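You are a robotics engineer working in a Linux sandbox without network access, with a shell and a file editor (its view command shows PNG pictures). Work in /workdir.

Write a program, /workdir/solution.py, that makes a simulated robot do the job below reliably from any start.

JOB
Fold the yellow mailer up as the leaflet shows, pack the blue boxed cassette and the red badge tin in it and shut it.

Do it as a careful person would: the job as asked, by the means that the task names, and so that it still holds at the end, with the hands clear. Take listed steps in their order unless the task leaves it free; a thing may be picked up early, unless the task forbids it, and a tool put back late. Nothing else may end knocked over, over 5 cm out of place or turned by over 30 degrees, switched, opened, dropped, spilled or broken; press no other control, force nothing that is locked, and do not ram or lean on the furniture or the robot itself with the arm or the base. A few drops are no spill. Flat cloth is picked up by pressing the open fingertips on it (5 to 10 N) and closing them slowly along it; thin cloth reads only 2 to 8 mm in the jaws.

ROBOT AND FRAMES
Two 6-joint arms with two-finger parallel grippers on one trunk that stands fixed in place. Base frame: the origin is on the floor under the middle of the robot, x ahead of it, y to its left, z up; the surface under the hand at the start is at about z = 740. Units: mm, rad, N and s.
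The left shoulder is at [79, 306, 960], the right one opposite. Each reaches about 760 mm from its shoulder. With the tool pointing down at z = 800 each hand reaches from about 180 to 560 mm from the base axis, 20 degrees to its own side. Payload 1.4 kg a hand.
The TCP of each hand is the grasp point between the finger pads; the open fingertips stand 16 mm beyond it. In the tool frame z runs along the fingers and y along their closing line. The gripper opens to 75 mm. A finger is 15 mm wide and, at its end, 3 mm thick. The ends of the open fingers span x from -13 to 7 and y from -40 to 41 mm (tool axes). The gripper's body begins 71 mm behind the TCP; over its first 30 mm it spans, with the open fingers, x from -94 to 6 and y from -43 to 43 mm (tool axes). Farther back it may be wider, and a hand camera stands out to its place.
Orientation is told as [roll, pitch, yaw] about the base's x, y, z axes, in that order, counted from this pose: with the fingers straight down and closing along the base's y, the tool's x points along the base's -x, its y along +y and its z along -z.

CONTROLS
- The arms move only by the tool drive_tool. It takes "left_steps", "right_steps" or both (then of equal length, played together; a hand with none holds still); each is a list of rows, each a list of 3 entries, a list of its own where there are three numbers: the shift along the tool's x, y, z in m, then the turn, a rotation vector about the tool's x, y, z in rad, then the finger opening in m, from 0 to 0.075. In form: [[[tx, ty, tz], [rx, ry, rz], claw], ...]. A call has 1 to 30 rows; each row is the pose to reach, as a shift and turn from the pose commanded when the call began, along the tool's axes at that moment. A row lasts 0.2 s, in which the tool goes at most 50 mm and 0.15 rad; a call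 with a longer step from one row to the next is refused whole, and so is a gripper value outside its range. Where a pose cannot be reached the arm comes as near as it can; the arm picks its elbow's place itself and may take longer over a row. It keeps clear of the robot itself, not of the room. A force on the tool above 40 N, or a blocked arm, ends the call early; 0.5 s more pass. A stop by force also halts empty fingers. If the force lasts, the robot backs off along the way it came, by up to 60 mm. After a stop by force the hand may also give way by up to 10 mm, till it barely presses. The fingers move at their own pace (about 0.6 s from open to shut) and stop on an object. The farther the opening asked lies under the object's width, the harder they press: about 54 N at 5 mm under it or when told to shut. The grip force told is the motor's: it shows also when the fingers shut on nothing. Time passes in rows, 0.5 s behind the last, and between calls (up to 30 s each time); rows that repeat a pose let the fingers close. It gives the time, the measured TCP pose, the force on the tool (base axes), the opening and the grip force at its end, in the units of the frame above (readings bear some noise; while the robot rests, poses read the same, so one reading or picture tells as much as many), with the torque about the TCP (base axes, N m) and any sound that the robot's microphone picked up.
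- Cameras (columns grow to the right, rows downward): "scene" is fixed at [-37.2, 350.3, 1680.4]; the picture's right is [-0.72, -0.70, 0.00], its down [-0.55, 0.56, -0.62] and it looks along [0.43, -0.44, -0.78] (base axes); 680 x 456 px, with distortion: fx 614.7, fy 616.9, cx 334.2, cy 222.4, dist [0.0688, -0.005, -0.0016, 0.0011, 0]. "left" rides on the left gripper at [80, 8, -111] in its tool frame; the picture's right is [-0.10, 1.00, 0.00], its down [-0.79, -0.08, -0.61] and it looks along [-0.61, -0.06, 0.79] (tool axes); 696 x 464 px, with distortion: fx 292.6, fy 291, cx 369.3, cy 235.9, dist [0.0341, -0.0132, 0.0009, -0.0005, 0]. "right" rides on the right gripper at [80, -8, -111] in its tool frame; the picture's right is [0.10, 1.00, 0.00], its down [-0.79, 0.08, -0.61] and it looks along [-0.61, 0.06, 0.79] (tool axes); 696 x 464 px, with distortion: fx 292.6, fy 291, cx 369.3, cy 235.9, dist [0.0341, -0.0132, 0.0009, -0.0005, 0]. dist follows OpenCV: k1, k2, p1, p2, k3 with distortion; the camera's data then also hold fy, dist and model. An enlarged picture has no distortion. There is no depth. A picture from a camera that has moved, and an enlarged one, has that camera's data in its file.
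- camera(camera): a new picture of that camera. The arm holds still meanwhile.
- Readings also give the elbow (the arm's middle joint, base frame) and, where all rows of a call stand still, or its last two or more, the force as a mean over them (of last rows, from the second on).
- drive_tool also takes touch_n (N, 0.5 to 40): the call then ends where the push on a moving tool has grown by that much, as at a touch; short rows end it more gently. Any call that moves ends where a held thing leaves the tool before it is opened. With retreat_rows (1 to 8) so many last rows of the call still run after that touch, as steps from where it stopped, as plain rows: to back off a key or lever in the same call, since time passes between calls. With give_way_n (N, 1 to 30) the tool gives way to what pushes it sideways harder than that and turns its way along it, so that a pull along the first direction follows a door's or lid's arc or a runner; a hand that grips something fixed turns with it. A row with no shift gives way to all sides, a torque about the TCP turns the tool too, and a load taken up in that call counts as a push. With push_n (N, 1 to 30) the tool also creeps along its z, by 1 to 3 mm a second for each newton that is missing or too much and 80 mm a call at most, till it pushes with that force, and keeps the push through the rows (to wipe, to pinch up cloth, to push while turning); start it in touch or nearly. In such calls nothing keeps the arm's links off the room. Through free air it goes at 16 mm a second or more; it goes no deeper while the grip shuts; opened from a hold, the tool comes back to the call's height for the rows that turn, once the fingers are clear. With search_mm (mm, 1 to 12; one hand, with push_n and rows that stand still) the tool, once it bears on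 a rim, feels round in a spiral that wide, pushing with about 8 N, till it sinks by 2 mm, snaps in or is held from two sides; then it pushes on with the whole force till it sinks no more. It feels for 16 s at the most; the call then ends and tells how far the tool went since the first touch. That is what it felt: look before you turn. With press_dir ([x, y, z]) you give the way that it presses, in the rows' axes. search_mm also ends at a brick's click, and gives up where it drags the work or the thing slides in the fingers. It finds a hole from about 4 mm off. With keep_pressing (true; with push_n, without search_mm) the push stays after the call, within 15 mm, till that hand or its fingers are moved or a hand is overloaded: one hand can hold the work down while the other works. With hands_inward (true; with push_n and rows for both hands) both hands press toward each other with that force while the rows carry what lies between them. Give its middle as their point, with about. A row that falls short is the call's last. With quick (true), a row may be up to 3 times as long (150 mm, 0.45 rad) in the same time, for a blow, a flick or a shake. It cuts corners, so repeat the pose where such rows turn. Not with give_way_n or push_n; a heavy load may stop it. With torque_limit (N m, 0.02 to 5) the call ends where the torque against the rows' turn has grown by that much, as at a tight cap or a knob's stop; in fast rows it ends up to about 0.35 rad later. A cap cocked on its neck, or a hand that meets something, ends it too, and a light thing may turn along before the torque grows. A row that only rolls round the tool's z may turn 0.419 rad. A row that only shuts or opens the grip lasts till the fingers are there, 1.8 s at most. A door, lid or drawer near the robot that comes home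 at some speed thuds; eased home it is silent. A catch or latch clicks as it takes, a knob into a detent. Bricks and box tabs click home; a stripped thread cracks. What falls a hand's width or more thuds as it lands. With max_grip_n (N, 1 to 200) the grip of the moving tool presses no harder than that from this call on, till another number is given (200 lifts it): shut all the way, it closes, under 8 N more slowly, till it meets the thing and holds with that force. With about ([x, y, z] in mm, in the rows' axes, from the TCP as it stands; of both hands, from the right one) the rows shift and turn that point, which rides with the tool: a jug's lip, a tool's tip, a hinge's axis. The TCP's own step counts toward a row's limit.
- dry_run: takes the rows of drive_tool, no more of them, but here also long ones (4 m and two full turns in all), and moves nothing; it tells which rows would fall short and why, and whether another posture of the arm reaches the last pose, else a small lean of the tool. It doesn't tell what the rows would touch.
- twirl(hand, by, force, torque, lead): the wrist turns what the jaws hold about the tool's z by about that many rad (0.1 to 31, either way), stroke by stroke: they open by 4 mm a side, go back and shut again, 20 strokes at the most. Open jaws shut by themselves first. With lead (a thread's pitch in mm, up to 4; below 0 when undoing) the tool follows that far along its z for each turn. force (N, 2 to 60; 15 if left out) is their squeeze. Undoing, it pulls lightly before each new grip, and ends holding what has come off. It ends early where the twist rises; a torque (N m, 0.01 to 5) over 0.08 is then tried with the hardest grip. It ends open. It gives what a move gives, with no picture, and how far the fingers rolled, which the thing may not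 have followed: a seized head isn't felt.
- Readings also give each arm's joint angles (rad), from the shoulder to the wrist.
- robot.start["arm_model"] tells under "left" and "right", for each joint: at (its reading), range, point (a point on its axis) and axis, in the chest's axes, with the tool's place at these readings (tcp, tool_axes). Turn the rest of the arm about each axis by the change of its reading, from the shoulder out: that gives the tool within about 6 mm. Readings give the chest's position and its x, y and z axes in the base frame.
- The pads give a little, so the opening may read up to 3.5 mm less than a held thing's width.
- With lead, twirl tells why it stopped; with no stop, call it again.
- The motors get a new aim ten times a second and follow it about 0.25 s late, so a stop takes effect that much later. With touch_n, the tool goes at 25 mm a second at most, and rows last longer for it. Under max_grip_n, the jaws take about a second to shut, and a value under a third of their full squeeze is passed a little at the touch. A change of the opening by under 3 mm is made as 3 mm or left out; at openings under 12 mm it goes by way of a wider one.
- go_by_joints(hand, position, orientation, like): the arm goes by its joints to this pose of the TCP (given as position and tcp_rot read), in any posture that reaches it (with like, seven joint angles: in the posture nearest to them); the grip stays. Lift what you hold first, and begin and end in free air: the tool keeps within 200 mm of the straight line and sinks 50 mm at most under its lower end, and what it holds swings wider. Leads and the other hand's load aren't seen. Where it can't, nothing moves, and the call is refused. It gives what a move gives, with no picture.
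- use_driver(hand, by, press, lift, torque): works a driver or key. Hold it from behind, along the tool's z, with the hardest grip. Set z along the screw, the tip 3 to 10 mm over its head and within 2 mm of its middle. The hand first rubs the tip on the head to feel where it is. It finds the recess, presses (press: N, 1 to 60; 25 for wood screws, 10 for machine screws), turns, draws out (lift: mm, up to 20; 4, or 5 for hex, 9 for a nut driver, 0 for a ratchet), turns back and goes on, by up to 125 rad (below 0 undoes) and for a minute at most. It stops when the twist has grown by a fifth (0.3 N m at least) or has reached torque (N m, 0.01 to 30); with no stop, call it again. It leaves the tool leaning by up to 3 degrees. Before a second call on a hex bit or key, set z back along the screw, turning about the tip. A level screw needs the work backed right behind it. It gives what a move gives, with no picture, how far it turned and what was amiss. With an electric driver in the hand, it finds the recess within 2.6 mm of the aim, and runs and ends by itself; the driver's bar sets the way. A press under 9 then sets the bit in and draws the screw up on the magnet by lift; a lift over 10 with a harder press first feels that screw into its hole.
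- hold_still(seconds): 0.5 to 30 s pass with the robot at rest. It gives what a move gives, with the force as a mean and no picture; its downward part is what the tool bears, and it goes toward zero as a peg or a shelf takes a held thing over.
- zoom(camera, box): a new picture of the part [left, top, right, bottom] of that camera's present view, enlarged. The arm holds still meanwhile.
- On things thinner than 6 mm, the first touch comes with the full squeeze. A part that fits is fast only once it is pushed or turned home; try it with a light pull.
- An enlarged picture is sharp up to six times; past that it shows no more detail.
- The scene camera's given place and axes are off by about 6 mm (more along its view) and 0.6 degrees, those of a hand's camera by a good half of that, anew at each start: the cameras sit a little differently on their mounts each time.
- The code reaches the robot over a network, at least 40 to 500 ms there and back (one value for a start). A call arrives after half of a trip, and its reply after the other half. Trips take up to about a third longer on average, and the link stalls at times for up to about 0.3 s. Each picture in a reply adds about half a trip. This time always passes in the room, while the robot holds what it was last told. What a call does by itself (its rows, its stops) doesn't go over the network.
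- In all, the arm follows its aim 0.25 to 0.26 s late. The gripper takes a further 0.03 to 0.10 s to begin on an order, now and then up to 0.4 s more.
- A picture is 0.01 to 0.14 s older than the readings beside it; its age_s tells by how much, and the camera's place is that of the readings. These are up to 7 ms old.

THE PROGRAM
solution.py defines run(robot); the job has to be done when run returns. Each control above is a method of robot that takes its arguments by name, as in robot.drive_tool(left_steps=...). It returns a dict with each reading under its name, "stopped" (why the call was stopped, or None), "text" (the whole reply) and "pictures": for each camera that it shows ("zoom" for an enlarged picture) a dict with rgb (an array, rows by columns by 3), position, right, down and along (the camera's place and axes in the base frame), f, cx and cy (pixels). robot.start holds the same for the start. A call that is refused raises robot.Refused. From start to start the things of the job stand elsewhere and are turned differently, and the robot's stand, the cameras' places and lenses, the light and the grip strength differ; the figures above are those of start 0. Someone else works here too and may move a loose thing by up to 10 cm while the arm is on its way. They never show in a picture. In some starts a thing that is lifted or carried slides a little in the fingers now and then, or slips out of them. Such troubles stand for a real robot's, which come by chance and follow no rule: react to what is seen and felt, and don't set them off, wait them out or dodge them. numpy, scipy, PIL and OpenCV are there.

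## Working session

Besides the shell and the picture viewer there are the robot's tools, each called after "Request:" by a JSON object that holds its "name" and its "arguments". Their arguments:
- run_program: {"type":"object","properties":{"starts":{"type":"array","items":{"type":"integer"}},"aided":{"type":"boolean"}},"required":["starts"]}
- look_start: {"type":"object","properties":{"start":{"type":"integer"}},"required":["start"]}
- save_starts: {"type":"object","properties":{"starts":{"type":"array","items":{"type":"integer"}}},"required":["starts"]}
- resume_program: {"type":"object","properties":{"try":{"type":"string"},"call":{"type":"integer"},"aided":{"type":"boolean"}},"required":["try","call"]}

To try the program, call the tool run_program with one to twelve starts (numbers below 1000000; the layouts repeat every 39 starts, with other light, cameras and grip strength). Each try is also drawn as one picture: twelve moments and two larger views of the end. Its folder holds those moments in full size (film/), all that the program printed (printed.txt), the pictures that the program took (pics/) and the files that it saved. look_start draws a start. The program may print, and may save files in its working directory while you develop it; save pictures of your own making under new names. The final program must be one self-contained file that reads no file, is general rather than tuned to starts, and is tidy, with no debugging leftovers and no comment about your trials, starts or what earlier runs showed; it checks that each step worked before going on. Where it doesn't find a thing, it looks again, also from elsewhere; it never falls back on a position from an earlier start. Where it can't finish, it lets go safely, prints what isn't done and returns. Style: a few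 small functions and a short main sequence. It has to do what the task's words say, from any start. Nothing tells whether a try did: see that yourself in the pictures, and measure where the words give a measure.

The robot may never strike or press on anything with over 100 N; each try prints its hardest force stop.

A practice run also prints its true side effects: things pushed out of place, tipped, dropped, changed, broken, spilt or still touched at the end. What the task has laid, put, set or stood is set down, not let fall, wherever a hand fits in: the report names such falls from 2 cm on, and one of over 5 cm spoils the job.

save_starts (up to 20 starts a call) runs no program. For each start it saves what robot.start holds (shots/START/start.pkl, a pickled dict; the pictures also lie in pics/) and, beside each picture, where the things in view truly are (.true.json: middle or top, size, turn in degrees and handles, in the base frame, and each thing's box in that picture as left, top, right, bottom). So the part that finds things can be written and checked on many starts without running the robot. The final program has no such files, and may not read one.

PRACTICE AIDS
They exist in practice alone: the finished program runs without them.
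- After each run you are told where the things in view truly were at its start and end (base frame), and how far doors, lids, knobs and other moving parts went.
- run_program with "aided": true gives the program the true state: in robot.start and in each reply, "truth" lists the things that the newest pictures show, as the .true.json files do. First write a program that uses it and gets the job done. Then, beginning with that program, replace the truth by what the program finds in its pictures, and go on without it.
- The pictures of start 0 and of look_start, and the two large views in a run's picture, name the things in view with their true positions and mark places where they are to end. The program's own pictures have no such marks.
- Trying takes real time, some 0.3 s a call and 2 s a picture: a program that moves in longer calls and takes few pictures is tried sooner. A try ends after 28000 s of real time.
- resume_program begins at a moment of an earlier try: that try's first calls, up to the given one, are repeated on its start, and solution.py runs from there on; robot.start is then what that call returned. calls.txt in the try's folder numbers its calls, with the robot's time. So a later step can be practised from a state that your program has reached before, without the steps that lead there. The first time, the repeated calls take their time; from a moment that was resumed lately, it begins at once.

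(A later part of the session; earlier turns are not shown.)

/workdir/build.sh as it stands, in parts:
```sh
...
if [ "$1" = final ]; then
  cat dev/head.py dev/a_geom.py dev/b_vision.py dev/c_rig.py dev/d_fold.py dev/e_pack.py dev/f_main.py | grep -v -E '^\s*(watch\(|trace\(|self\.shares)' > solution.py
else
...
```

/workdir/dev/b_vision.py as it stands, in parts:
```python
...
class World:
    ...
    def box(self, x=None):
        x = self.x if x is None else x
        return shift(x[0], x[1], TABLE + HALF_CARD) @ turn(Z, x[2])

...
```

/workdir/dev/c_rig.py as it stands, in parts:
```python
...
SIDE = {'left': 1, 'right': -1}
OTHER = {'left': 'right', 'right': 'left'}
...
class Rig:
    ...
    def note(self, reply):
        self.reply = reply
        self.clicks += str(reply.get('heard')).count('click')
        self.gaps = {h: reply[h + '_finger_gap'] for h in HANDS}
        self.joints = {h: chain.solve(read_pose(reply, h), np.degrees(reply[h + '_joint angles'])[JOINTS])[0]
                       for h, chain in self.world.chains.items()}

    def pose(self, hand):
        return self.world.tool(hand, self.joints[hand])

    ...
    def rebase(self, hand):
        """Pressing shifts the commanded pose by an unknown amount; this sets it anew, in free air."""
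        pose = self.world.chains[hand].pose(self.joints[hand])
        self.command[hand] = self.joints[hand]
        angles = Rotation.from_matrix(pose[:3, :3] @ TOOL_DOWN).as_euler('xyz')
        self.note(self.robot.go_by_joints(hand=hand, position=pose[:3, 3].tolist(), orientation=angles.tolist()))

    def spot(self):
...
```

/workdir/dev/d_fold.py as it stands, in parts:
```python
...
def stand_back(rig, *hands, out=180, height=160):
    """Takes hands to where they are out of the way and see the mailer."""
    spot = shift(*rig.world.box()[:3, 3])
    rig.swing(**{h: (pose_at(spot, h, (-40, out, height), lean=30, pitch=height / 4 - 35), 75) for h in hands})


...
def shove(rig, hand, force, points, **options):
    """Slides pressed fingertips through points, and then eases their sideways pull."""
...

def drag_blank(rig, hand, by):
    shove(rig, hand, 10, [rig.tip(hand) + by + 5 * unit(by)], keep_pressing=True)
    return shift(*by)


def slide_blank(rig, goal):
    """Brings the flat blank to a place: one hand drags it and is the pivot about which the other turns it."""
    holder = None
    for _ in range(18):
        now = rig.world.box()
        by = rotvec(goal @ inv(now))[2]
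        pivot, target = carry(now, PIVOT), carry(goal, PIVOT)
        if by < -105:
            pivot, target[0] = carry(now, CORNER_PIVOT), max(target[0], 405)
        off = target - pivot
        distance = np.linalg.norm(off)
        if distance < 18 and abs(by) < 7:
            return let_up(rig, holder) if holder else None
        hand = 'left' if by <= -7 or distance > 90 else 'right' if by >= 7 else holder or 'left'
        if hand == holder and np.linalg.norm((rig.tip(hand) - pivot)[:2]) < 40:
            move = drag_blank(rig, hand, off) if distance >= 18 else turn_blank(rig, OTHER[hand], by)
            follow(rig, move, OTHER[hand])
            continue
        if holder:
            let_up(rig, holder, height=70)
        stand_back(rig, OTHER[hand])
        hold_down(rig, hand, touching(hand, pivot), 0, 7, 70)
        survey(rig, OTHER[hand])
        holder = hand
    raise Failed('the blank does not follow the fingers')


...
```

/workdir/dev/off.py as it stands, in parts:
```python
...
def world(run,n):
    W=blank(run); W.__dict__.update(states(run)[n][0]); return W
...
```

Request:
{"name": "run_program", "arguments": {"starts": [20,29,59,68,98,107], "aided": true}}

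```text
start 20: the program ran to its end; ended at 1170 s after 657 calls; force stops 0; side effects: none; picture: runs/074_start20/film.png
truly, at the start (base frame, mm): yellow mailer middle [469.0, -95.0, 741.0], turned -80.0 degrees; blue boxed cassette middle [525.0, 244.0, 783.0], turned -90.0 degrees; yellow mailer inside top [473.0, -95.0, 743.0], turned -80.0 degrees; red badge tin middle [519.0, -387.0, 749.0], turned 164.0 degrees; yellow mailer front wall middle [386.0, -110.0, 741.0], turned to 0.0 degrees (shut 90.0, open 0.0); yellow mailer right front ear middle [406.0, -212.0, 741.0], turned to -0.0 degrees (shut 90.0, open 0.0); yellow mailer left front ear middle [369.0, -8.0, 741.0], turned to -0.0 degrees (shut 90.0, open 0.0); yellow mailer right outer wall middle [489.0, -208.0, 741.0], turned to -0.0 degrees (shut 90.0, open 0.0); yellow mailer right wall top middle [495.0, -241.0, 741.0], turned to 0.0 degrees (shut 90.0, open 0.0); yellow mailer left outer wall middle [449.0, 17.0, 741.0], turned to -0.0 degrees (shut 90.0, open 0.0); yellow mailer right inner wall middle [501.0, -274.0, 741.0], turned to 0.0 degrees (shut 90.0, open 0.0); yellow mailer left wall top middle [443.0, 50.0, 741.0], turned to 0.0 degrees (shut 90.0, open 0.0); yellow mailer back wall middle [553.0, -80.0, 741.0], turned to -0.0 degrees (shut 90.0, open 0.0); yellow mailer right back ear middle [569.0, -183.0, 741.0], turned to 0.0 degrees (shut 90.0, open 0.0); yellow mailer left inner wall middle [437.0, 83.0, 741.0], turned to 0.0 degrees (shut 90.0, open 0.0); cassette stand middle [525.0, 244.0, 750.0], turned -90.0 degrees
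truly, at the end (base frame, mm): yellow mailer left wall top middle [386.0, 74.0, 803.0], turned to 88.4 degrees (shut 90.0, open 0.0); yellow mailer right wall top middle [383.0, -86.0, 803.0], turned to 87.7 degrees (shut 90.0, open 0.0); yellow mailer left outer wall middle [386.0, 78.0, 772.0], turned to 89.5 degrees (shut 90.0, open 0.0); yellow mailer right outer wall middle [383.0, -89.0, 772.0], turned to 89.6 degrees (shut 90.0, open 0.0); yellow mailer left inner wall middle [386.0, 71.0, 773.0], turned to 91.0 degrees (shut 90.0, open 0.0); yellow mailer right inner wall middle [383.0, -82.0, 773.0], turned to 92.2 degrees (shut 90.0, open 0.0); yellow mailer left lid wing middle [387.0, 64.0, 778.0], turned to 94.7 degrees (shut 90.0, open 0.0); yellow mailer right lid wing middle [384.0, -75.0, 778.0], turned to 96.1 degrees (shut 90.0, open 0.0); yellow mailer lid middle [385.0, -6.0, 800.0], turned to 91.3 degrees (shut 90.0, open 0.0); yellow mailer front wall middle [330.0, -5.0, 772.0], turned to 89.2 degrees (shut 90.0, open 0.0); yellow mailer tuck flap middle [333.0, -5.0, 771.0], turned to 88.3 degrees (shut 90.0, open 0.0); cassette stand middle [529.0, 244.0, 750.0], turned -90.0 degrees; yellow mailer back wall middle [438.0, -7.0, 772.0], turned to 91.2 degrees (shut 90.0, open 0.0)
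truly, parts that move: yellow mailer front wall turns from 90 (shut) to 0 (open) degrees: 0 at the start, 0 to 146 on the way, 89.2 at the end; yellow mailer right front ear turns from 90 (shut) to 0 (open) degrees: -0 at the start, -26.8 to 159.2 on the way, 89.5 at the end; yellow mailer left front ear turns from 90 (shut) to 0 (open) degrees: -0 at the start, -26.8 to 158.7 on the way, 89.5 at the end; yellow mailer right outer wall turns from 90 (shut) to 0 (open) degrees: -0 at the start, -0.2 to 90.7 on the way, 89.6 at the end; yellow mailer right wall top turns from 90 (shut) to 0 (open) degrees: 0 at the start, -0.9 to 99 on the way, 87.7 at the end; yellow mailer left outer wall turns from 90 (shut) to 0 (open) degrees: -0 at the start, -0.1 to 90.7 on the way, 89.5 at the end; yellow mailer right inner wall turns from 90 (shut) to 0 (open) degrees: 0 at the start, 0 to 107.3 on the way, 92.2 at the end; yellow mailer left wall top turns from 90 (shut) to 0 (open) degrees: 0 at the start, -1.6 to 98.8 on the way, 88.4 at the end
DONE 1169.5

start 29: the program ran to its end; ended at 1452 s after 740 calls; force stops 0; side effects: none; picture: runs/074_start29/film.png
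truly, at the start (base frame, mm): yellow mailer middle [422.0, 157.0, 741.0], turned -115.0 degrees; blue boxed cassette middle [425.0, 418.0, 783.0], turned -92.0 degrees; yellow mailer inside top [426.0, 156.0, 743.0], turned -115.0 degrees; red badge tin middle [388.0, -240.0, 749.0], turned 165.0 degrees; yellow mailer right inner wall middle [345.0, -6.0, 741.0], turned to 0.0 degrees (shut 90.0, open 0.0); yellow mailer right wall top middle [359.0, 24.0, 741.0], turned to 0.0 degrees (shut 90.0, open 0.0); yellow mailer right front ear middle [303.0, 99.0, 741.0], turned to -0.0 degrees (shut 90.0, open 0.0); yellow mailer right outer wall middle [374.0, 54.0, 741.0], turned to -0.0 degrees (shut 90.0, open 0.0); yellow mailer right back ear middle [453.0, 28.0, 741.0], turned to 0.0 degrees (shut 90.0, open 0.0); yellow mailer front wall middle [346.0, 193.0, 741.0], turned to 0.0 degrees (shut 90.0, open 0.0); yellow mailer back wall middle [499.0, 121.0, 741.0], turned to -0.0 degrees (shut 90.0, open 0.0); yellow mailer right lid wing middle [534.0, 0.0, 741.0], turned to 0.0 degrees (shut 90.0, open 0.0); cassette stand middle [425.0, 418.0, 750.0], turned -92.0 degrees; yellow mailer lid middle [574.0, 86.0, 741.0], turned to -0.0 degrees (shut 90.0, open 0.0); yellow mailer left front ear middle [391.0, 287.0, 741.0], turned to -0.0 degrees (shut 90.0, open 0.0); yellow mailer left outer wall middle [471.0, 260.0, 741.0], turned to -0.0 degrees (shut 90.0, open 0.0)
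truly, at the end (base frame, mm): yellow mailer right wall top middle [384.0, -80.0, 802.0], turned to 91.0 degrees (shut 90.0, open 0.0); yellow mailer left wall top middle [384.0, 80.0, 803.0], turned to 81.0 degrees (shut 90.0, open 0.0); yellow mailer right outer wall middle [384.0, -83.0, 772.0], turned to 89.5 degrees (shut 90.0, open 0.0); yellow mailer left outer wall middle [384.0, 84.0, 772.0], turned to 89.6 degrees (shut 90.0, open 0.0); yellow mailer right inner wall middle [384.0, -76.0, 772.0], turned to 88.3 degrees (shut 90.0, open 0.0); yellow mailer right lid wing middle [385.0, -70.0, 778.0], turned to 96.2 degrees (shut 90.0, open 0.0); yellow mailer left inner wall middle [384.0, 76.0, 774.0], turned to 98.2 degrees (shut 90.0, open 0.0); yellow mailer left lid wing middle [385.0, 70.0, 778.0], turned to 96.1 degrees (shut 90.0, open 0.0); yellow mailer lid middle [385.0, 0.0, 800.0], turned to 91.3 degrees (shut 90.0, open 0.0); yellow mailer front wall middle [330.0, 0.0, 772.0], turned to 89.2 degrees (shut 90.0, open 0.0); yellow mailer tuck flap middle [333.0, 0.0, 771.0], turned to 88.3 degrees (shut 90.0, open 0.0); yellow mailer back wall middle [438.0, 0.0, 772.0], turned to 91.2 degrees (shut 90.0, open 0.0); cassette stand middle [428.0, 418.0, 750.0], turned -92.0 degrees; mailer leaflet middle [785.0, 110.0, 873.0], turned -82.0 degrees
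truly, parts that move: yellow mailer right inner wall turns from 90 (shut) to 0 (open) degrees: 0 at the start, 0 to 101.4 on the way, 88.3 at the end; yellow mailer right wall top turns from 90 (shut) to 0 (open) degrees: 0 at the start, -0.6 to 99.5 on the way, 91 at the end; yellow mailer right front ear turns from 90 (shut) to 0 (open) degrees: -0 at the start, -27.9 to 158.5 on the way, 89.5 at the end; yellow mailer right outer wall turns from 90 (shut) to 0 (open) degrees: -0 at the start, -0.1 to 90.7 on the way, 89.5 at the end; yellow mailer right back ear turns from 90 (shut) to 0 (open) degrees: 0 at the start, -53.9 to 156.3 on the way, 89.5 at the end; yellow mailer front wall turns from 90 (shut) to 0 (open) degrees: 0 at the start, 0 to 146.6 on the way, 89.2 at the end; yellow mailer back wall turns from 90 (shut) to 0 (open) degrees: -0 at the start, -0 to 153.6 on the way, 91.2 at the end; yellow mailer right lid wing turns from 90 (shut) to 0 (open) degrees: 0 at the start, -0.2 to 162.2 on the way, 96.2 at the end
DONE 1450.5

start 59: the program ran to its end; ended at 1292 s after 629 calls; force stops 0; side effects: none; picture: runs/074_start59/film.png
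truly, at the start (base frame, mm): yellow mailer middle [469.0, -95.0, 741.0], turned -80.0 degrees; blue boxed cassette middle [525.0, 244.0, 783.0], turned -90.0 degrees; yellow mailer inside top [473.0, -95.0, 743.0], turned -80.0 degrees; red badge tin middle [519.0, -387.0, 749.0], turned 164.0 degrees; cassette stand middle [525.0, 244.0, 750.0], turned -90.0 degrees; yellow mailer right front ear middle [406.0, -212.0, 741.0], turned to -0.0 degrees (shut 90.0, open 0.0); yellow mailer right inner wall middle [501.0, -274.0, 741.0], turned to 0.0 degrees (shut 90.0, open 0.0); yellow mailer left inner wall middle [437.0, 83.0, 741.0], turned to 0.0 degrees (shut 90.0, open 0.0); yellow mailer right wall top middle [495.0, -241.0, 741.0], turned to 0.0 degrees (shut 90.0, open 0.0)
truly, at the end (base frame, mm): yellow mailer left wall top middle [382.0, 72.0, 803.0], turned to 86.5 degrees (shut 90.0, open 0.0); yellow mailer right wall top middle [380.0, -88.0, 803.0], turned to 84.7 degrees (shut 90.0, open 0.0); yellow mailer left outer wall middle [382.0, 75.0, 772.0], turned to 89.6 degrees (shut 90.0, open 0.0); yellow mailer right outer wall middle [380.0, -92.0, 772.0], turned to 89.6 degrees (shut 90.0, open 0.0); yellow mailer left inner wall middle [382.0, 68.0, 773.0], turned to 92.8 degrees (shut 90.0, open 0.0); yellow mailer right inner wall middle [380.0, -84.0, 773.0], turned to 94.6 degrees (shut 90.0, open 0.0); yellow mailer left lid wing middle [383.0, 62.0, 778.0], turned to 96.1 degrees (shut 90.0, open 0.0); yellow mailer right lid wing middle [381.0, -78.0, 778.0], turned to 96.2 degrees (shut 90.0, open 0.0); yellow mailer lid middle [381.0, -8.0, 800.0], turned to 91.3 degrees (shut 90.0, open 0.0); yellow mailer front wall middle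 [326.0, -7.0, 772.0], turned to 89.2 degrees (shut 90.0, open 0.0); yellow mailer tuck flap middle [329.0, -7.0, 771.0], turned to 88.3 degrees (shut 90.0, open 0.0); yellow mailer back wall middle [434.0, -9.0, 772.0], turned to 91.2 degrees (shut 90.0, open 0.0); cassette stand middle [529.0, 244.0, 750.0], turned -90.0 degrees
truly, parts that move: yellow mailer right front ear turns from 90 (shut) to 0 (open) degrees: -0 at the start, -25.8 to 168 on the way, 89.6 at the end; yellow mailer right inner wall turns from 90 (shut) to 0 (open) degrees: 0 at the start, 0 to 107.5 on the way, 94.6 at the end; yellow mailer left inner wall turns from 90 (shut) to 0 (open) degrees: 0 at the start, 0 to 106.1 on the way, 92.8 at the end; yellow mailer right wall top turns from 90 (shut) to 0 (open) degrees: 0 at the start, -0.8 to 98.6 on the way, 84.7 at the end; yellow mailer left wall top turns from 90 (shut) to 0 (open) degrees: 0 at the start, -0.5 to 98.8 on the way, 86.5 at the end; yellow mailer left outer wall turns from 90 (shut) to 0 (open) degrees: -0 at the start, -0.1 to 90.7 on the way, 89.6 at the end; yellow mailer right outer wall turns from 90 (shut) to 0 (open) degrees: -0 at the start, -0.1 to 90.7 on the way, 89.6 at the end; yellow mailer left back ear turns from 90 (shut) to 0 (open) degrees: 0 at the start, -58.4 to 149.9 on the way, 89.5 at the end
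DONE 1290.9

start 68: the program ran to its end; ended at 1243 s after 701 calls; force stops 0; side effects: none; picture: runs/074_start68/film.png
truly, at the start (base frame, mm): yellow mailer middle [422.0, 157.0, 741.0], turned -115.0 degrees; blue boxed cassette middle [425.0, 418.0, 783.0], turned -92.0 degrees; yellow mailer inside top [426.0, 156.0, 743.0], turned -115.0 degrees; red badge tin middle [388.0, -240.0, 749.0], turned 165.0 degrees; cassette stand middle [425.0, 418.0, 750.0], turned -92.0 degrees; yellow mailer left front ear middle [391.0, 287.0, 741.0], turned to -0.0 degrees (shut 90.0, open 0.0); yellow mailer front wall middle [346.0, 193.0, 741.0], turned to 0.0 degrees (shut 90.0, open 0.0); yellow mailer left inner wall middle [500.0, 321.0, 741.0], turned to 0.0 degrees (shut 90.0, open 0.0); yellow mailer left wall top middle [485.0, 291.0, 741.0], turned to 0.0 degrees (shut 90.0, open 0.0); yellow mailer right inner wall middle [345.0, -6.0, 741.0], turned to 0.0 degrees (shut 90.0, open 0.0); yellow mailer left outer wall middle [471.0, 260.0, 741.0], turned to -0.0 degrees (shut 90.0, open 0.0)
truly, at the end (base frame, mm): yellow mailer left wall top middle [386.0, 83.0, 803.0], turned to 85.3 degrees (shut 90.0, open 0.0); yellow mailer right wall top middle [388.0, -78.0, 803.0], turned to 89.2 degrees (shut 90.0, open 0.0); yellow mailer left outer wall middle [386.0, 86.0, 772.0], turned to 89.6 degrees (shut 90.0, open 0.0); yellow mailer right outer wall middle [388.0, -81.0, 772.0], turned to 89.5 degrees (shut 90.0, open 0.0); yellow mailer left inner wall middle [386.0, 79.0, 773.0], turned to 94.0 degrees (shut 90.0, open 0.0); yellow mailer left lid wing middle [387.0, 72.0, 778.0], turned to 96.1 degrees (shut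 90.0, open 0.0); yellow mailer right inner wall middle [388.0, -74.0, 773.0], turned to 90.2 degrees (shut 90.0, open 0.0); yellow mailer right lid wing middle [388.0, -67.0, 778.0], turned to 96.1 degrees (shut 90.0, open 0.0); yellow mailer lid middle [387.0, 2.0, 800.0], turned to 91.3 degrees (shut 90.0, open 0.0); yellow mailer front wall middle [332.0, 2.0, 772.0], turned to 89.2 degrees (shut 90.0, open 0.0); yellow mailer tuck flap middle [335.0, 2.0, 771.0], turned to 88.3 degrees (shut 90.0, open 0.0); yellow mailer back wall middle [440.0, 3.0, 772.0], turned to 91.2 degrees (shut 90.0, open 0.0); cassette stand middle [428.0, 418.0, 750.0], turned -92.0 degrees; mailer leaflet middle [785.0, 110.0, 873.0], turned -82.0 degrees
truly, parts that move: yellow mailer left front ear turns from 90 (shut) to 0 (open) degrees: -0 at the start, -26.8 to 161.2 on the way, 89.5 at the end; yellow mailer front wall turns from 90 (shut) to 0 (open) degrees: 0 at the start, 0 to 146 on the way, 89.2 at the end; yellow mailer left inner wall turns from 90 (shut) to 0 (open) degrees: 0 at the start, 0 to 109.4 on the way, 94 at the end; yellow mailer left wall top turns from 90 (shut) to 0 (open) degrees: 0 at the start, -0.4 to 98.7 on the way, 85.3 at the end; yellow mailer right inner wall turns from 90 (shut) to 0 (open) degrees: 0 at the start, 0 to 107.2 on the way, 90.2 at the end; yellow mailer left outer wall turns from 90 (shut) to 0 (open) degrees: -0 at the start, -0.1 to 90.7 on the way, 89.6 at the end; yellow mailer right back ear turns from 90 (shut) to 0 (open) degrees: 0 at the start, -52.4 to 157 on the way, 89.5 at the end; yellow mailer right outer wall turns from 90 (shut) to 0 (open) degrees: -0 at the start, -0.1 to 90.7 on the way, 89.5 at the end
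DONE 1242.1

start 98: the program ran to its end; ended at 1449 s after 720 calls; force stops 0; side effects: none; picture: runs/074_start98/film.png
truly, at the start (base frame, mm): yellow mailer middle [469.0, -95.0, 741.0], turned -80.0 degrees; blue boxed cassette middle [525.0, 244.0, 783.0], turned -90.0 degrees; yellow mailer inside top [473.0, -95.0, 743.0], turned -80.0 degrees; red badge tin middle [519.0, -387.0, 749.0], turned 164.0 degrees; cassette stand middle [525.0, 244.0, 750.0], turned -90.0 degrees; yellow mailer right inner wall middle [501.0, -274.0, 741.0], turned to 0.0 degrees (shut 90.0, open 0.0); yellow mailer right front ear middle [406.0, -212.0, 741.0], turned to -0.0 degrees (shut 90.0, open 0.0); yellow mailer left inner wall middle [437.0, 83.0, 741.0], turned to 0.0 degrees (shut 90.0, open 0.0); yellow mailer right wall top middle [495.0, -241.0, 741.0], turned to 0.0 degrees (shut 90.0, open 0.0)
truly, at the end (base frame, mm): yellow mailer right wall top middle [375.0, -83.0, 803.0], turned to 87.9 degrees (shut 90.0, open 0.0); yellow mailer left wall top middle [385.0, 77.0, 802.0], turned to 92.0 degrees (shut 90.0, open 0.0); yellow mailer right outer wall middle [374.0, -86.0, 772.0], turned to 89.5 degrees (shut 90.0, open 0.0); yellow mailer left outer wall middle [386.0, 80.0, 772.0], turned to 89.6 degrees (shut 90.0, open 0.0); yellow mailer right inner wall middle [375.0, -79.0, 773.0], turned to 91.5 degrees (shut 90.0, open 0.0); yellow mailer right lid wing middle [376.0, -72.0, 778.0], turned to 96.1 degrees (shut 90.0, open 0.0); yellow mailer left inner wall middle [385.0, 73.0, 772.0], turned to 87.3 degrees (shut 90.0, open 0.0); yellow mailer left lid wing middle [386.0, 67.0, 778.0], turned to 96.2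 degrees (shut 90.0, open 0.0); yellow mailer lid middle [380.0, -3.0, 800.0], turned to 91.3 degrees (shut 90.0, open 0.0); yellow mailer front wall middle [326.0, 1.0, 772.0], turned to 89.2 degrees (shut 90.0, open 0.0); yellow mailer tuck flap middle [329.0, 1.0, 771.0], turned to 88.3 degrees (shut 90.0, open 0.0); yellow mailer back wall middle [433.0, -6.0, 772.0], turned to 91.2 degrees (shut 90.0, open 0.0); cassette stand middle [529.0, 244.0, 750.0], turned -90.0 degrees
truly, parts that move: yellow mailer right inner wall turns from 90 (shut) to 0 (open) degrees: 0 at the start, 0 to 106 on the way, 91.5 at the end; yellow mailer right front ear turns from 90 (shut) to 0 (open) degrees: -0 at the start, -22.4 to 157.9 on the way, 89.5 at the end; yellow mailer left inner wall turns from 90 (shut) to 0 (open) degrees: 0 at the start, -0.1 to 107.2 on the way, 87.3 at the end; yellow mailer right wall top turns from 90 (shut) to 0 (open) degrees: 0 at the start, -1.7 to 98.3 on the way, 87.9 at the end; yellow mailer left wall top turns from 90 (shut) to 0 (open) degrees: 0 at the start, -0.3 to 98.5 on the way, 92 at the end; yellow mailer left outer wall turns from 90 (shut) to 0 (open) degrees: -0 at the start, -0.1 to 90.7 on the way, 89.6 at the end; yellow mailer right outer wall turns from 90 (shut) to 0 (open) degrees: -0 at the start, -0.1 to 90.7 on the way, 89.5 at the end; yellow mailer left back ear turns from 90 (shut) to 0 (open) degrees: 0 at the start, -55.9 to 150.2 on the way, 89.5 at the end
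DONE 1448.3

start 107: the program ran to its end; ended at 1195 s after 703 calls; force stops 0; side effects: none; picture: runs/074_start107/film.png
truly, at the start (base frame, mm): yellow mailer middle [422.0, 157.0, 741.0], turned -115.0 degrees; blue boxed cassette middle [425.0, 418.0, 783.0], turned -92.0 degrees; yellow mailer inside top [426.0, 156.0, 743.0], turned -115.0 degrees; red badge tin middle [388.0, -240.0, 749.0], turned 165.0 degrees; yellow mailer right inner wall middle [345.0, -6.0, 741.0], turned to 0.0 degrees (shut 90.0, open 0.0); yellow mailer right wall top middle [359.0, 24.0, 741.0], turned to 0.0 degrees (shut 90.0, open 0.0); yellow mailer right front ear middle [303.0, 99.0, 741.0], turned to -0.0 degrees (shut 90.0, open 0.0); yellow mailer right outer wall middle [374.0, 54.0, 741.0], turned to -0.0 degrees (shut 90.0, open 0.0); yellow mailer right back ear middle [453.0, 28.0, 741.0], turned to 0.0 degrees (shut 90.0, open 0.0); yellow mailer front wall middle [346.0, 193.0, 741.0], turned to 0.0 degrees (shut 90.0, open 0.0); yellow mailer left front ear middle [391.0, 287.0, 741.0], turned to -0.0 degrees (shut 90.0, open 0.0); yellow mailer left outer wall middle [471.0, 260.0, 741.0], turned to -0.0 degrees (shut 90.0, open 0.0); yellow mailer back wall middle [499.0, 121.0, 741.0], turned to -0.0 degrees (shut 90.0, open 0.0); yellow mailer right lid wing middle [534.0, 0.0, 741.0], turned to 0.0 degrees (shut 90.0, open 0.0); yellow mailer left wall top middle [485.0, 291.0, 741.0], turned to 0.0 degrees (shut 90.0, open 0.0); yellow mailer left inner wall middle [500.0, 321.0, 741.0], turned to 0.0 degrees (shut 90.0, open 0.0)
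truly, at the end (base frame, mm): yellow mailer left wall top middle [387.0, 85.0, 803.0], turned to 85.4 degrees (shut 90.0, open 0.0); yellow mailer right wall top middle [387.0, -75.0, 803.0], turned to 88.4 degrees (shut 90.0, open 0.0); yellow mailer left outer wall middle [387.0, 88.0, 772.0], turned to 89.6 degrees (shut 90.0, open 0.0); yellow mailer right outer wall middle [387.0, -79.0, 772.0], turned to 89.5 degrees (shut 90.0, open 0.0); yellow mailer left inner wall middle [387.0, 81.0, 773.0], turned to 93.9 degrees (shut 90.0, open 0.0); yellow mailer left lid wing middle [388.0, 75.0, 778.0], turned to 95.3 degrees (shut 90.0, open 0.0); yellow mailer right inner wall middle [387.0, -71.0, 773.0], turned to 91.0 degrees (shut 90.0, open 0.0); yellow mailer right lid wing middle [388.0, -65.0, 778.0], turned to 96.2 degrees (shut 90.0, open 0.0); yellow mailer lid middle [388.0, 5.0, 800.0], turned to 91.3 degrees (shut 90.0, open 0.0); yellow mailer front wall middle [333.0, 5.0, 772.0], turned to 89.2 degrees (shut 90.0, open 0.0); yellow mailer tuck flap middle [336.0, 5.0, 771.0], turned to 88.3 degrees (shut 90.0, open 0.0); yellow mailer back wall middle [441.0, 5.0, 772.0], turned to 91.2 degrees (shut 90.0, open 0.0); cassette stand middle [427.0, 418.0, 750.0], turned -92.0 degrees; mailer leaflet middle [785.0, 110.0, 873.0], turned -82.0 degrees
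truly, parts that move: yellow mailer right inner wall turns from 90 (shut) to 0 (open) degrees: 0 at the start, 0 to 107.1 on the way, 91 at the end; yellow mailer right wall top turns from 90 (shut) to 0 (open) degrees: 0 at the start, -0.1 to 98.7 on the way, 88.4 at the end; yellow mailer right front ear turns from 90 (shut) to 0 (open) degrees: -0 at the start, -27.9 to 157.4 on the way, 89.5 at the end; yellow mailer right outer wall turns from 90 (shut) to 0 (open) degrees: -0 at the start, -0.1 to 90.7 on the way, 89.5 at the end; yellow mailer right back ear turns from 90 (shut) to 0 (open) degrees: 0 at the start, -45.1 to 152.9 on the way, 89.5 at the end; yellow mailer front wall turns from 90 (shut) to 0 (open) degrees: 0 at the start, 0 to 147.1 on the way, 89.2 at the end; yellow mailer left front ear turns from 90 (shut) to 0 (open) degrees: -0 at the start, -27.9 to 156.9 on the way, 89.5 at the end; yellow mailer left outer wall turns from 90 (shut) to 0 (open) degrees: -0 at the start, -0.1 to 90.6 on the way, 89.6 at the end
DONE 1195.1
```

```bash
cd /workdir && for s in 20 29 59 68 98 107; do echo "== $s"; ./lg 074:$s 'PROBLEM|REFUSED|FORCE|reach|packed' 170; done
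```

```text
== 20
== 29
== 59
== 68
== 98
== 107
```

View /workdir/runs/074_start59/film.png

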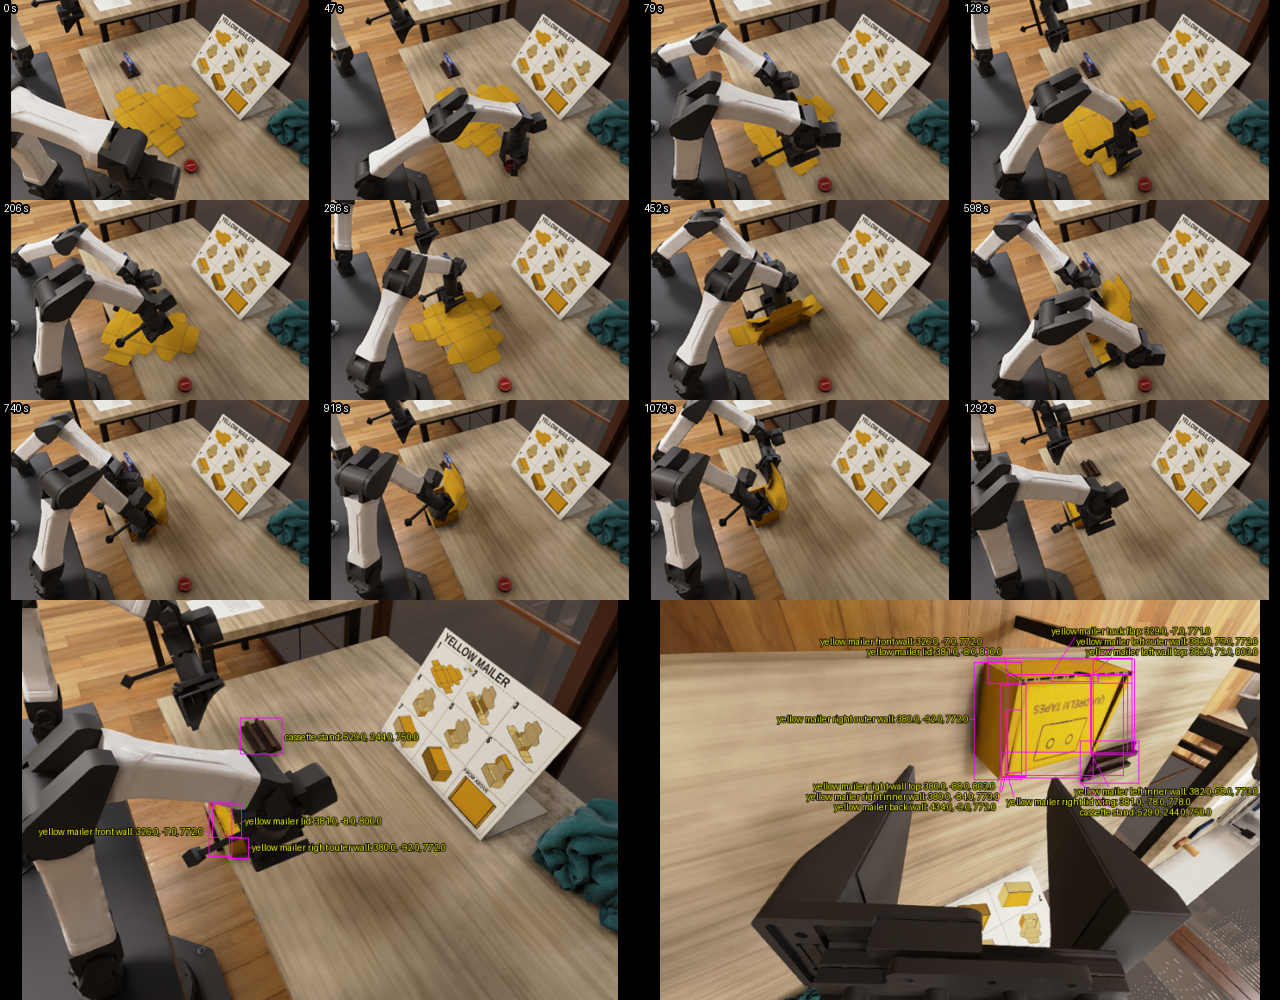

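```bash
cd /workdir && cat lg; ls runs/074_start59 | head; for s in 20 29 59 68 98 107; do echo "== $s"; grep -E 'PROBLEM|REFUSED|FORCE|reach|packed' runs/074_start$s/log.txt | cut -c1-170; done
```

```text
#!/bin/bash
# lg run:start [from-regex] [width]
r=${1%%:*}; s=${1##*:}; d=$(ls -d runs/${r}_start${s} | tail -n 1)
sed -n "/${2:-.}/,\$p" $d/log.txt | sed -E 's/\[ +/[/g; s/ +/ /g; s/([0-9])\.([] ])/\1\2/g; s/array//g' | cut -c1-${3:-200}
calls.txt
film
film.png
fit0003.jpg
fit0006.jpg
fit0009.jpg
fit0012.jpg
fit0042.jpg
fit0048.jpg
fit0054.jpg
== 20
[505] packed? cassette 0.95 flat (array([407.1,  -3. ]), array([0.8])) ([402.0, -7.0, 751.0], -89.0, 180)
[531] packed? tin 0.93 flat (array([388.8,   3.9]), array([0.])) ([387.0, -7.0, 769.0], -153.0, 0)
== 29
   [52]  | left hand out of reach, approached as far as the arm can: row 8 (row 8: the arm would meet the robot's body; short by 20.0 mm and 0.035 rad)
   [53]  | left hand out of reach, approached as far as the arm can: row 1 (row 1: the arm would meet the robot's body; short by 19.0 mm and 0.035 rad)
[53] PROBLEM the left hand cannot reach [ 325. -270.  761.] readings_for:693 < press:779 < shove:877 < drag_blank:922 < slide_blank:941 < lift_flaps:1011 t=79.9
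   [57]  | left hand out of reach, approached as far as the arm can: row 4 (row 4: the arm would meet the other arm; short by 7.0 mm and 0.017 rad)
   [58] go_by_joints REFUSED it found no way there; nothing moved
[58] PROBLEM it found no way there; nothing moved _answer:53 < rebase:793 < let_go:1741 t=85.8
[591] packed? cassette 0.98 flat (array([394.3,  -6.9]), array([1.4])) ([394.0, 0.0, 751.0], -88.0, 180)
[615] packed? tin 0.93 flat (array([385.1,   6.7]), array([0.])) ([392.0, 1.0, 769.0], -153.0, 0)
== 59
[162] PROBLEM the mailer does not look as it should survey:829 < pinch_up:990 < lift_flaps:1013 t=254.4
[480] packed? cassette 0.98 flat (array([395.5,  -5.9]), array([0.3])) ([389.0, -8.0, 751.0], -90.0, 180)
[505] packed? tin 0.93 flat (array([383. ,   4.8]), array([0.])) ([384.0, -8.0, 769.0], -153.0, 0)
== 68
   [48]  | left hand out of reach, approached as far as the arm can: row 8 (row 8: the arm would meet the robot's body; short by 12.0 mm and 0.017 rad)
   [49] row 1 (left hand): the arm was blocked (arm near the other arm) | left hand out of reach, approached as far as the arm can: row 1 (row 1: the arm would meet the r
[49] PROBLEM the left hand cannot reach [ 320. -275.  761.] readings_for:693 < press:779 < shove:877 < drag_blank:922 < slide_blank:941 < lift_flaps:1011 t=64.9
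   [51] go_by_joints REFUSED it found no way there; nothing moved
[51] PROBLEM it found no way there; nothing moved _answer:53 < rebase:793 < let_go:1741 t=66.4
   [53] go_by_joints REFUSED it found no way there; nothing moved
[53] PROBLEM it found no way there; nothing moved _answer:53 < rebase:793 < let_go:1741 t=67.9
   [57]  | left hand out of reach, approached as far as the arm can: row 2 (row 2: the arm would meet the other arm; short by 11.0 mm and 0.017 rad)
[122] PROBLEM the mailer does not look as it should survey:829 < pinch_up:1001 < lift_flaps:1013 t=168.3
[551] packed? cassette 0.97 flat (array([394.9,  -5.3]), array([0.6])) ([394.0, 1.0, 751.0], -89.0, 180)
[578] packed? tin 0.92 flat (array([387.4,   9.1]), array([0.])) ([391.0, 4.0, 769.0], 150.0, 0)
== 98
[106] PROBLEM the mailer does not look as it should survey:829 < pinch_up:1001 < lift_flaps:1013 t=165.5
[568] packed? cassette 0.97 flat (array([399.7,  -3.3]), array([-2.4])) ([394.0, -6.0, 751.0], -93.0, 180)
[595] packed? tin 0.94 flat (array([385.9,   4.7]), array([0.])) ([388.0, -6.0, 769.0], -154.0, 0)
== 107
   [48]  | left hand out of reach, approached as far as the arm can: row 8 (row 8: the arm would meet the robot's body; short by 16.0 mm and 0.035 rad)
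   [49]  | left hand out of reach, approached as far as the arm can: row 1 (row 1: the arm would meet the robot's body; short by 19.0 mm and 0.035 rad)
[49] PROBLEM the left hand cannot reach [ 319. -285.  761.] readings_for:693 < press:779 < shove:877 < drag_blank:922 < slide_blank:941 < lift_flaps:1011 t=59.8
   [53]  | left hand out of reach, approached as far as the arm can: row 3 (row 3: the arm would meet the other arm; short by 7.0 mm and 0.0 rad)
   [63]  | left hand out of reach, approached as far as the arm can: row 10 (row 10: the arm would meet the robot's body; short by 15.0 mm and 0.035 rad)
   [64]  | left hand out of reach, approached as far as the arm can: row 1 (row 1: the arm would meet the robot's body; short by 14.0 mm and 0.035 rad)
   [65]  | left hand out of reach, approached as far as the arm can: row 1 (row 1: the arm would meet the robot's body; short by 15.0 mm and 0.035 rad)
[555] packed? cassette 0.96 flat (array([397.6,  -5.6]), array([0.9])) ([398.0, 1.0, 751.0], -89.0, 180)
[581] packed? tin 0.95 flat (array([389.6,   2.4]), array([0.])) ([396.0, 0.0, 769.0], -154.0, 0)
```

```bash
cd /workdir && for s in 68 107; do echo "== $s"; ./lg 074:$s 'STEP lifting the side' 230 | head -34; done; ls runs/074_start68/pics | sed -n 20,50p | tr '\n' ' '
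```

```text
== 68
[41] STEP lifting the side strips t=52.6
[47] look r [89] 0s box [422 153 -116] err [-0 -4 -1]
 [48] | left hand out of reach, approached as far as the arm can: row 8 (row 8: the arm would meet the robot's body; short by 12.0 mm and 0.017 rad)
 [49] row 1 (left hand): the arm was blocked (arm near the other arm) | left hand out of reach, approached as far as the arm can: row 1 (row 1: the arm would meet the robot's body; short by 16.0 mm and 0.017 rad)
[49] PROBLEM the left hand cannot reach [320 -275 761] readings_for:693 < press:779 < shove:877 < drag_blank:922 < slide_blank:941 < lift_flaps:1011 t=64.9
 [51] go_by_joints REFUSED it found no way there; nothing moved
[51] PROBLEM it found no way there; nothing moved _answer:53 < rebase:793 < let_go:1741 t=66.4
 [53] go_by_joints REFUSED it found no way there; nothing moved
[53] PROBLEM it found no way there; nothing moved _answer:53 < rebase:793 < let_go:1741 t=67.9
 [57] | left hand out of reach, approached as far as the arm can: row 2 (row 2: the arm would meet the other arm; short by 11.0 mm and 0.017 rad)
[61] look lr [8, 89] 1s box [395 74 -115] err [-3 -4 -1]
[66] look r [88] 0s box [395 74 -115] err [-3 -4 -1]
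[70] look r [15, 93] 1s box [367 -13 -114] err [-1 -4 -1]
[77] look l [90] 0s box [365 -13 -114] err [-2 -4 -1]
[82] look l [92] 0s box [338 -78 -114] err [-5 -5 -1]
[87] turn 23.9 at [-198.4 53.2 -1.4]
[94] look l [85] 0s box [322 -93 -93] err [1 -4 -0]
[99] look r [86] 0s box [318 -93 -94] err [-3 -4 -1]
[109] look r [88] 0s box [310 -98 -91] err [-2 -5 -1] innR 14/15
[112] look r [89] 0s box [310 -98 -91] err [-2 -5 -1]
[122] look r NOT FOUND [37, 7] 1s box [310 -98 -91] err [17 5 -9] innR 20/31!
[122] PROBLEM the mailer does not look as it should survey:829 < pinch_up:1001 < lift_flaps:1013 t=168.3
[130] look lr [88] 0s box [288 -107 -83] err [-5 -4 -1] innR 30/31
[136] look r [91] 0s box [288 -107 -82] err [-5 -4 -0]
[141] look r [93] 0s box [323 -122 -82] err [-5 -4 -0]
[144] turn -7.5 at [198.3 53.4 -1.4]
[152] look r [89] 0s box [322 -119 -90] err [-3 -5 -0]
[157] look r [86] 0s box [321 -116 -90] err [-4 -3 0]
[167] look r [90] 0s box [319 -109 -90] err [-5 -1 -0] innL 24/25
[167] STEP lifting the ends t=232.9
[175] look r [88] 0s box [318 -111 -90] err [-6 -3 -0]
[179] turn -54.8 at [109.1 114.3 -1.4]
[190] look r [12, 93] 1s box [309 -78 -122] err [-3 -4 -1]
[195] look r [91] 0s box [335 -92 -122] err [-4 -3 -1]
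== 107
[41] STEP lifting the side strips t=48.0
[47] look r [90] 0s box [422 154 -116] err [-0 -3 -1]
 [48] | left hand out of reach, approached as far as the arm can: row 8 (row 8: the arm would meet the robot's body; short by 16.0 mm and 0.035 rad)
 [49] | left hand out of reach, approached as far as the arm can: row 1 (row 1: the arm would meet the robot's body; short by 19.0 mm and 0.035 rad)
[49] PROBLEM the left hand cannot reach [319 -285 761] readings_for:693 < press:779 < shove:877 < drag_blank:922 < slide_blank:941 < lift_flaps:1011 t=59.8
 [53] | left hand out of reach, approached as far as the arm can: row 3 (row 3: the arm would meet the other arm; short by 7.0 mm and 0.0 rad)
[57] look lr [11, 91] 1s box [400 89 -115] err [-2 -3 -0]
[62] look r [90] 0s box [400 90 -115] err [-2 -2 -0]
 [63] | left hand out of reach, approached as far as the arm can: row 10 (row 10: the arm would meet the robot's body; short by 15.0 mm and 0.035 rad)
 [64] | left hand out of reach, approached as far as the arm can: row 1 (row 1: the arm would meet the robot's body; short by 14.0 mm and 0.035 rad)
 [65] | left hand out of reach, approached as far as the arm can: row 1 (row 1: the arm would meet the robot's body; short by 15.0 mm and 0.035 rad)
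[68] look r [9, 94] 1s box [372 15 -114] err [-5 -4 -0]
[76] look r [92] 0s box [374 16 -114] err [-3 -3 -0]
[80] look r [95] 0s box [346 -58 -114] err [-4 -4 -0]
[87] look l [91] 0s box [348 -58 -114] err [-2 -4 -0]
[93] look l [93] 0s box [337 -84 -114] err [-3 -4 -0]
[98] turn 24.4 at [-198.2 53.3 -1.4]
[105] look l [91] 0s box [319 -99 -93] err [1 -2 1]
[110] look r [92] 0s box [316 -100 -94] err [-2 -3 0]
[120] look r [87] 0s box [314 -109 -94] err [-3 -3 0] innR 5/3
[123] look r [89] 0s box [314 -110 -94] err [-3 -4 0]
[134] look r [91] 0s box [310 -116 -93] err [-3 -4 0] innR 25/26
[137] look r [88] 0s box [309 -114 -93] err [-4 -2 -0]
[147] look r [88] 0s box [309 -103 -93] err [-5 -1 -1] innL 10/9
[150] look r [83] 0s box [309 -102 -93] err [-5 0 -1]
[161] look r [93] 0s box [310 -93 -92] err [-5 -1 -0] innL 31/32
[161] STEP lifting the ends t=212.3
[168] look r [90] 0s box [310 -96 -92] err [-5 -4 -0]
[173] look r [90] 0s box [323 -114 -93] err [-5 -5 -1]
[176] turn -53.4 at [109.1 114.4 -1.4]
[186] look r [94] 0s box [317 -69 -127] err [-3 -3 -1]
[191] look r [92] 0s box [334 -88 -127] err [-3 -3 -0]
[195] turn -29.4 at [109.5 113.9 -1.4]
[204] look r [90] 0s box [348 -59 -147] err [-2 -4 -0]
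010_right.png 013_left.json 013_left.png 014_right.json 014_right.png 018_left.json 018_left.png 021_right.json 021_right.png 025_right.json 025_right.png 028_right.json 028_right.png 033_right.json 033_right.png 038_right.json 038_right.png 045_right.json 045_right.png 048_left.json 048_left.png 049_right.json 049_right.png 056_right.json 056_right.png 072_left.json 072_left.png 073_right.json 073_right.png 079_right.json 079_right.png 
```

```bash
cd /workdir && grep -l -E "other arm|robot's body" runs/0[67]*/log.txt | while read f; do echo "$f: $(grep -c 'other arm' $f) $(grep -c "robot's body" $f) $(grep -E "other arm|robot's body" $f | head -2 | cut -c1-150 | tr '\n' ' ')"; done | tail -40
```

```text
runs/062_start19/log.txt: 0 3    [54]  | left hand out of reach, approached as far as the arm can: row 9 (row 9: the arm would meet the robot's body; short by 7.0 mm and 0.017 rad)    [55]  | left hand out of reach, approached as far as the arm can: row 1 (row 1: the arm would meet the robot's body; short by 10.0 mm and 0.017 rad 
runs/063_start12/log.txt: 0 1    [421]  | right hand out of reach, approached as far as the arm can: row 10 (row 10: the arm would meet the robot's body; short by 0.0 mm and 0.0 ra 
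runs/063_start13/log.txt: 1 0    [551]  | right hand out of reach, approached as far as the arm can: row 5 (row 5: the arm would meet the other arm; short by 5.0 mm and 0.017 rad) 
runs/063_start7/log.txt: 0 1    [45]  | left hand out of reach, approached as far as the arm can: row 1 (row 1: the arm would meet the robot's body; short by 2.0 mm and 0.0 rad) 
runs/064_start58/log.txt: 0 3    [44]  | left hand out of reach, approached as far as the arm can: row 9 (row 9: the arm would meet the robot's body; short by 4.0 mm and 0.0 rad)    [45]  | left hand out of reach, approached as far as the arm can: row 1 (row 1: the arm would meet the robot's body; short by 20.0 mm and 0.052 rad 
runs/064_start7/log.txt: 0 2    [44]  | left hand out of reach, approached as far as the arm can: row 1 (row 1: the arm would meet the robot's body; short by 1.0 mm and 0.0 rad)    [45]  | left hand out of reach, approached as far as the arm can: row 1 (row 1: the arm would meet the robot's body; short by 0.0 mm and 0.0 rad) 
runs/069_start50/log.txt: 0 8    [636]  | right hand out of reach, approached as far as the arm can: row 1 (row 1: the arm would meet the robot's body; short by 22.0 mm and 0.052 r    [637]  | right hand out of reach, approached as far as the arm can: row 1 (row 1: the arm would meet the robot's body; short by 21.0 mm and 0.0 rad 
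runs/069_start51/log.txt: 7 0    [452]  | left hand out of reach, approached as far as the arm can: row 14 (row 14: the arm would meet the other arm; short by 3.0 mm and 0.052 rad)    [453] row 6 (left hand): the held thing left the tool | left hand out of reach, approached as far as the arm can: row 5 (row 5: the arm would meet  
runs/069_start52/log.txt: 0 1    [462]  | left hand out of reach, approached as far as the arm can: row 2 (row 2: the arm would meet the robot's body; short by 0.0 mm and 0.0 rad)  
runs/071_start52/log.txt: 0 1    [486]  | left hand out of reach, approached as far as the arm can: row 1 (row 1: the arm would meet the robot's body; short by 0.0 mm and 0.0 rad) 
runs/071_start85/log.txt: 0 1    [815]  | right hand out of reach, approached as far as the arm can: row 6 (row 6: the arm would meet the robot's body; short by 10.0 mm and 0.0 rad 
runs/071_start87/log.txt: 0 31    [626]  | left hand out of reach, approached as far as the arm can: row 4 (row 4: the arm would meet the robot's body; short by 22.0 mm and 0.0 rad)    [631]  | right hand out of reach, approached as far as the arm can: row 5 (row 5: the arm would meet the robot's body; short by 20.0 mm and 0.052 r 
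runs/072_start52/log.txt: 0 1    [460]  | left hand out of reach, approached as far as the arm can: row 2 (row 2: the arm would meet the robot's body; short by 0.0 mm and 0.0 rad)  
runs/074_start107/log.txt: 1 5    [48]  | left hand out of reach, approached as far as the arm can: row 8 (row 8: the arm would meet the robot's body; short by 16.0 mm and 0.035 rad    [49]  | left hand out of reach, approached as far as the arm can: row 1 (row 1: the arm would meet the robot's body; short by 19.0 mm and 0.035 rad 
runs/074_start29/log.txt: 1 2    [52]  | left hand out of reach, approached as far as the arm can: row 8 (row 8: the arm would meet the robot's body; short by 20.0 mm and 0.035 rad    [53]  | left hand out of reach, approached as far as the arm can: row 1 (row 1: the arm would meet the robot's body; short by 19.0 mm and 0.035 rad 
runs/074_start68/log.txt: 2 2    [48]  | left hand out of reach, approached as far as the arm can: row 8 (row 8: the arm would meet the robot's body; short by 12.0 mm and 0.017 rad    [49] row 1 (left hand): the arm was blocked (arm near the other arm) | left hand out of reach, approached as far as the arm can: row 1 (row 1: the  
```

```bash
cd /workdir && python3 - <<'E'
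p='dev/d_fold.py'; s=open(p).read()
s=s.replace('''def drag_blank(rig, hand, by):
    shove(''','''def drag_blank(rig, hand, by):
    """Drags the flat blank a stretch with the pressed fingertips; the other hand makes way."""
    by = by * min(1, 130 / np.linalg.norm(by))
    if SIDE[hand] * by[1] < -30:
        stand_back(rig, OTHER[hand], out=190 + abs(by[1]))
    shove(''')
s=s.replace("    for _ in range(18):\n        now = rig.world.box()","    for _ in range(20):\n        now = rig.world.box()")
open(p,'w').write(s)
p='dev/c_rig.py'; s=open(p).read()
s=s.replace('''        self.note(self.robot.go_by_joints(hand=hand, position=pose[:3, 3].tolist(), orientation=angles.tolist()))
''','''        with suppress(self.robot.Refused):
            self.note(self.robot.go_by_joints(hand=hand, position=pose[:3, 3].tolist(), orientation=angles.tolist()))
''')
open(p,'w').write(s)
E
./lg 074:59 'STEP lifting the side' 200 | head -40; echo; ./lg 074:98 'STEP lifting the side' 200 | head -14
```

```text
[42] STEP lifting the side strips t=60.0
[48] look r [91] 0s box [474 -89 -79] err [5 7 1]
[54] look r [88] 0s box [414 -146 -80] err [7 6 -0]
[59] turn -10.0 at [198.4 53.3 -1.4]
[67] look r [87] 0s box [408 -147 -88] err [6 3 0]
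[73] look r [89] 0s box [404 -134 -88] err [4 6 0]
[78] look r [89] 0s box [400 -133 -88] err [2 5 0]
[89] look r [92] 0s box [397 -140 -85] err [7 4 1] innR 24/25
[92] look r [88] 0s box [398 -137 -85] err [8 7 1]
[103] look r [93] 0s box [394 -135 -86] err [4 8 0] innL 23/24
[103] STEP lifting the ends t=160.2
[110] look r [88] 0s box [394 -139 -85] err [3 6 1]
[115] turn -47.3 at [141.8 59.6 -1.4]
[125] look r [91] 0s box [395 -106 -135] err [10 4 -0]
[130] look r [91] 0s box [413 -100 -135] err [4 7 0]
[134] turn -22.7 at [109.1 114.3 -1.4]
[142] look r [96] 0s box [434 -83 -157] err [11 4 0]
[148] turn -23.2 at [-72 247.5 -1.4]
[157] look r [85] 0s box [451 -79 182] err [14 4 -0]
[162] look r NOT FOUND [33, 7] 1s box [451 -79 182] err [18 -3 -1]
[162] PROBLEM the mailer does not look as it should survey:829 < pinch_up:990 < lift_flaps:1013 t=254.4
[170] look lr [92] 0s box [439 -71 183] err [6 5 -0]
[173] look r [84] 0s box [437 -71 183] err [4 5 0]
[185] look r [83] 0s box [436 -66 183] err [3 6 0] front 18/18
[188] look r [92] 0s box [437 -67 183] err [4 5 0]
[198] look r [94] 0s box [440 -79 180] err [-1 5 1] tuck 14/14
[201] look r [94] 0s box [441 -81 180] err [0 3 1]
[211] look r [89] 0s box [429 -87 183] err [4 5 0] tuck 32/35
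[211] STEP raising the back wall t=338.8
[218] look r [92] 0s box [428 -89 183] err [3 5 0]
 [224] | the left forearm leant on something, up to 4 N
[229] bent r tips [-26 2 32 -26 2 32] lead [7 9 4] F [-2 -8 6] gap 0.0 back=154 lid=-56 tuck=20 beR=-57 beL=-57
[235] look lr [93] 0s box [430 -85 183] err [5 9 1] back 88/88 lid -23/-24 tuck 27/27 beR -15/-30! beL -30/-30
[235] STEP raising the front wall t=404.1
[242] look l [92] 0s box [430 -84 183] err [5 10 1] beR -15/-30!
[252] bent l tips [-34 12 26 -34 12 26] lead [16 -9 1] F [-4 11 8] gap 0.0 front=146 feR=-26 beR=-30 feL=-26
[259] look lr [90] 1s box [430 -88 183] err [5 7 1] front 87/87 feR -15/-12 beR -15/-30! feL -10/-12
[259] STEP turning the mailer t=461.9
[270] look lr [89] 0s box [400 -104 -91] err [4 5 0] beR -30/-30
[270] STEP turning in the left ears t=487.1

[41] STEP lifting the side strips t=60.4
[47] look r [89] 0s box [474 -90 -79] err [4 6 1]
[53] look r [93] 0s box [423 -146 -80] err [6 6 0]
[59] look r [91] 0s box [408 -150 -80] err [4 5 0]
[63] turn -10.5 at [198.4 53.3 -1.4]
[71] look r [77, 77] 1s box [408 -158 -88] err [11 -3 0]
[77] look r [88] 0s box [397 -130 -88] err [4 5 0]
[82] look r [81] 0s box [393 -129 -88] err [0 5 0]
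[93] look r [88] 0s box [393 -136 -86] err [6 3 1] innR 14/15
[96] look r [88] 0s box [395 -137 -86] err [8 2 1]
[106] look r NOT FOUND [55, 7] 1s box [395 -137 -86] err [26 20 -7] innR 20/42!
[106] PROBLEM the mailer does not look as it should survey:829 < pinch_up:1001 < lift_flaps:1013 t=165.5
[114] look lr [88] 0s box [375 -154 -79] err [6 3 -0] innR 40/42
[120] look r [93] 0s box [374 -155 -79] err [4 4 0]
```

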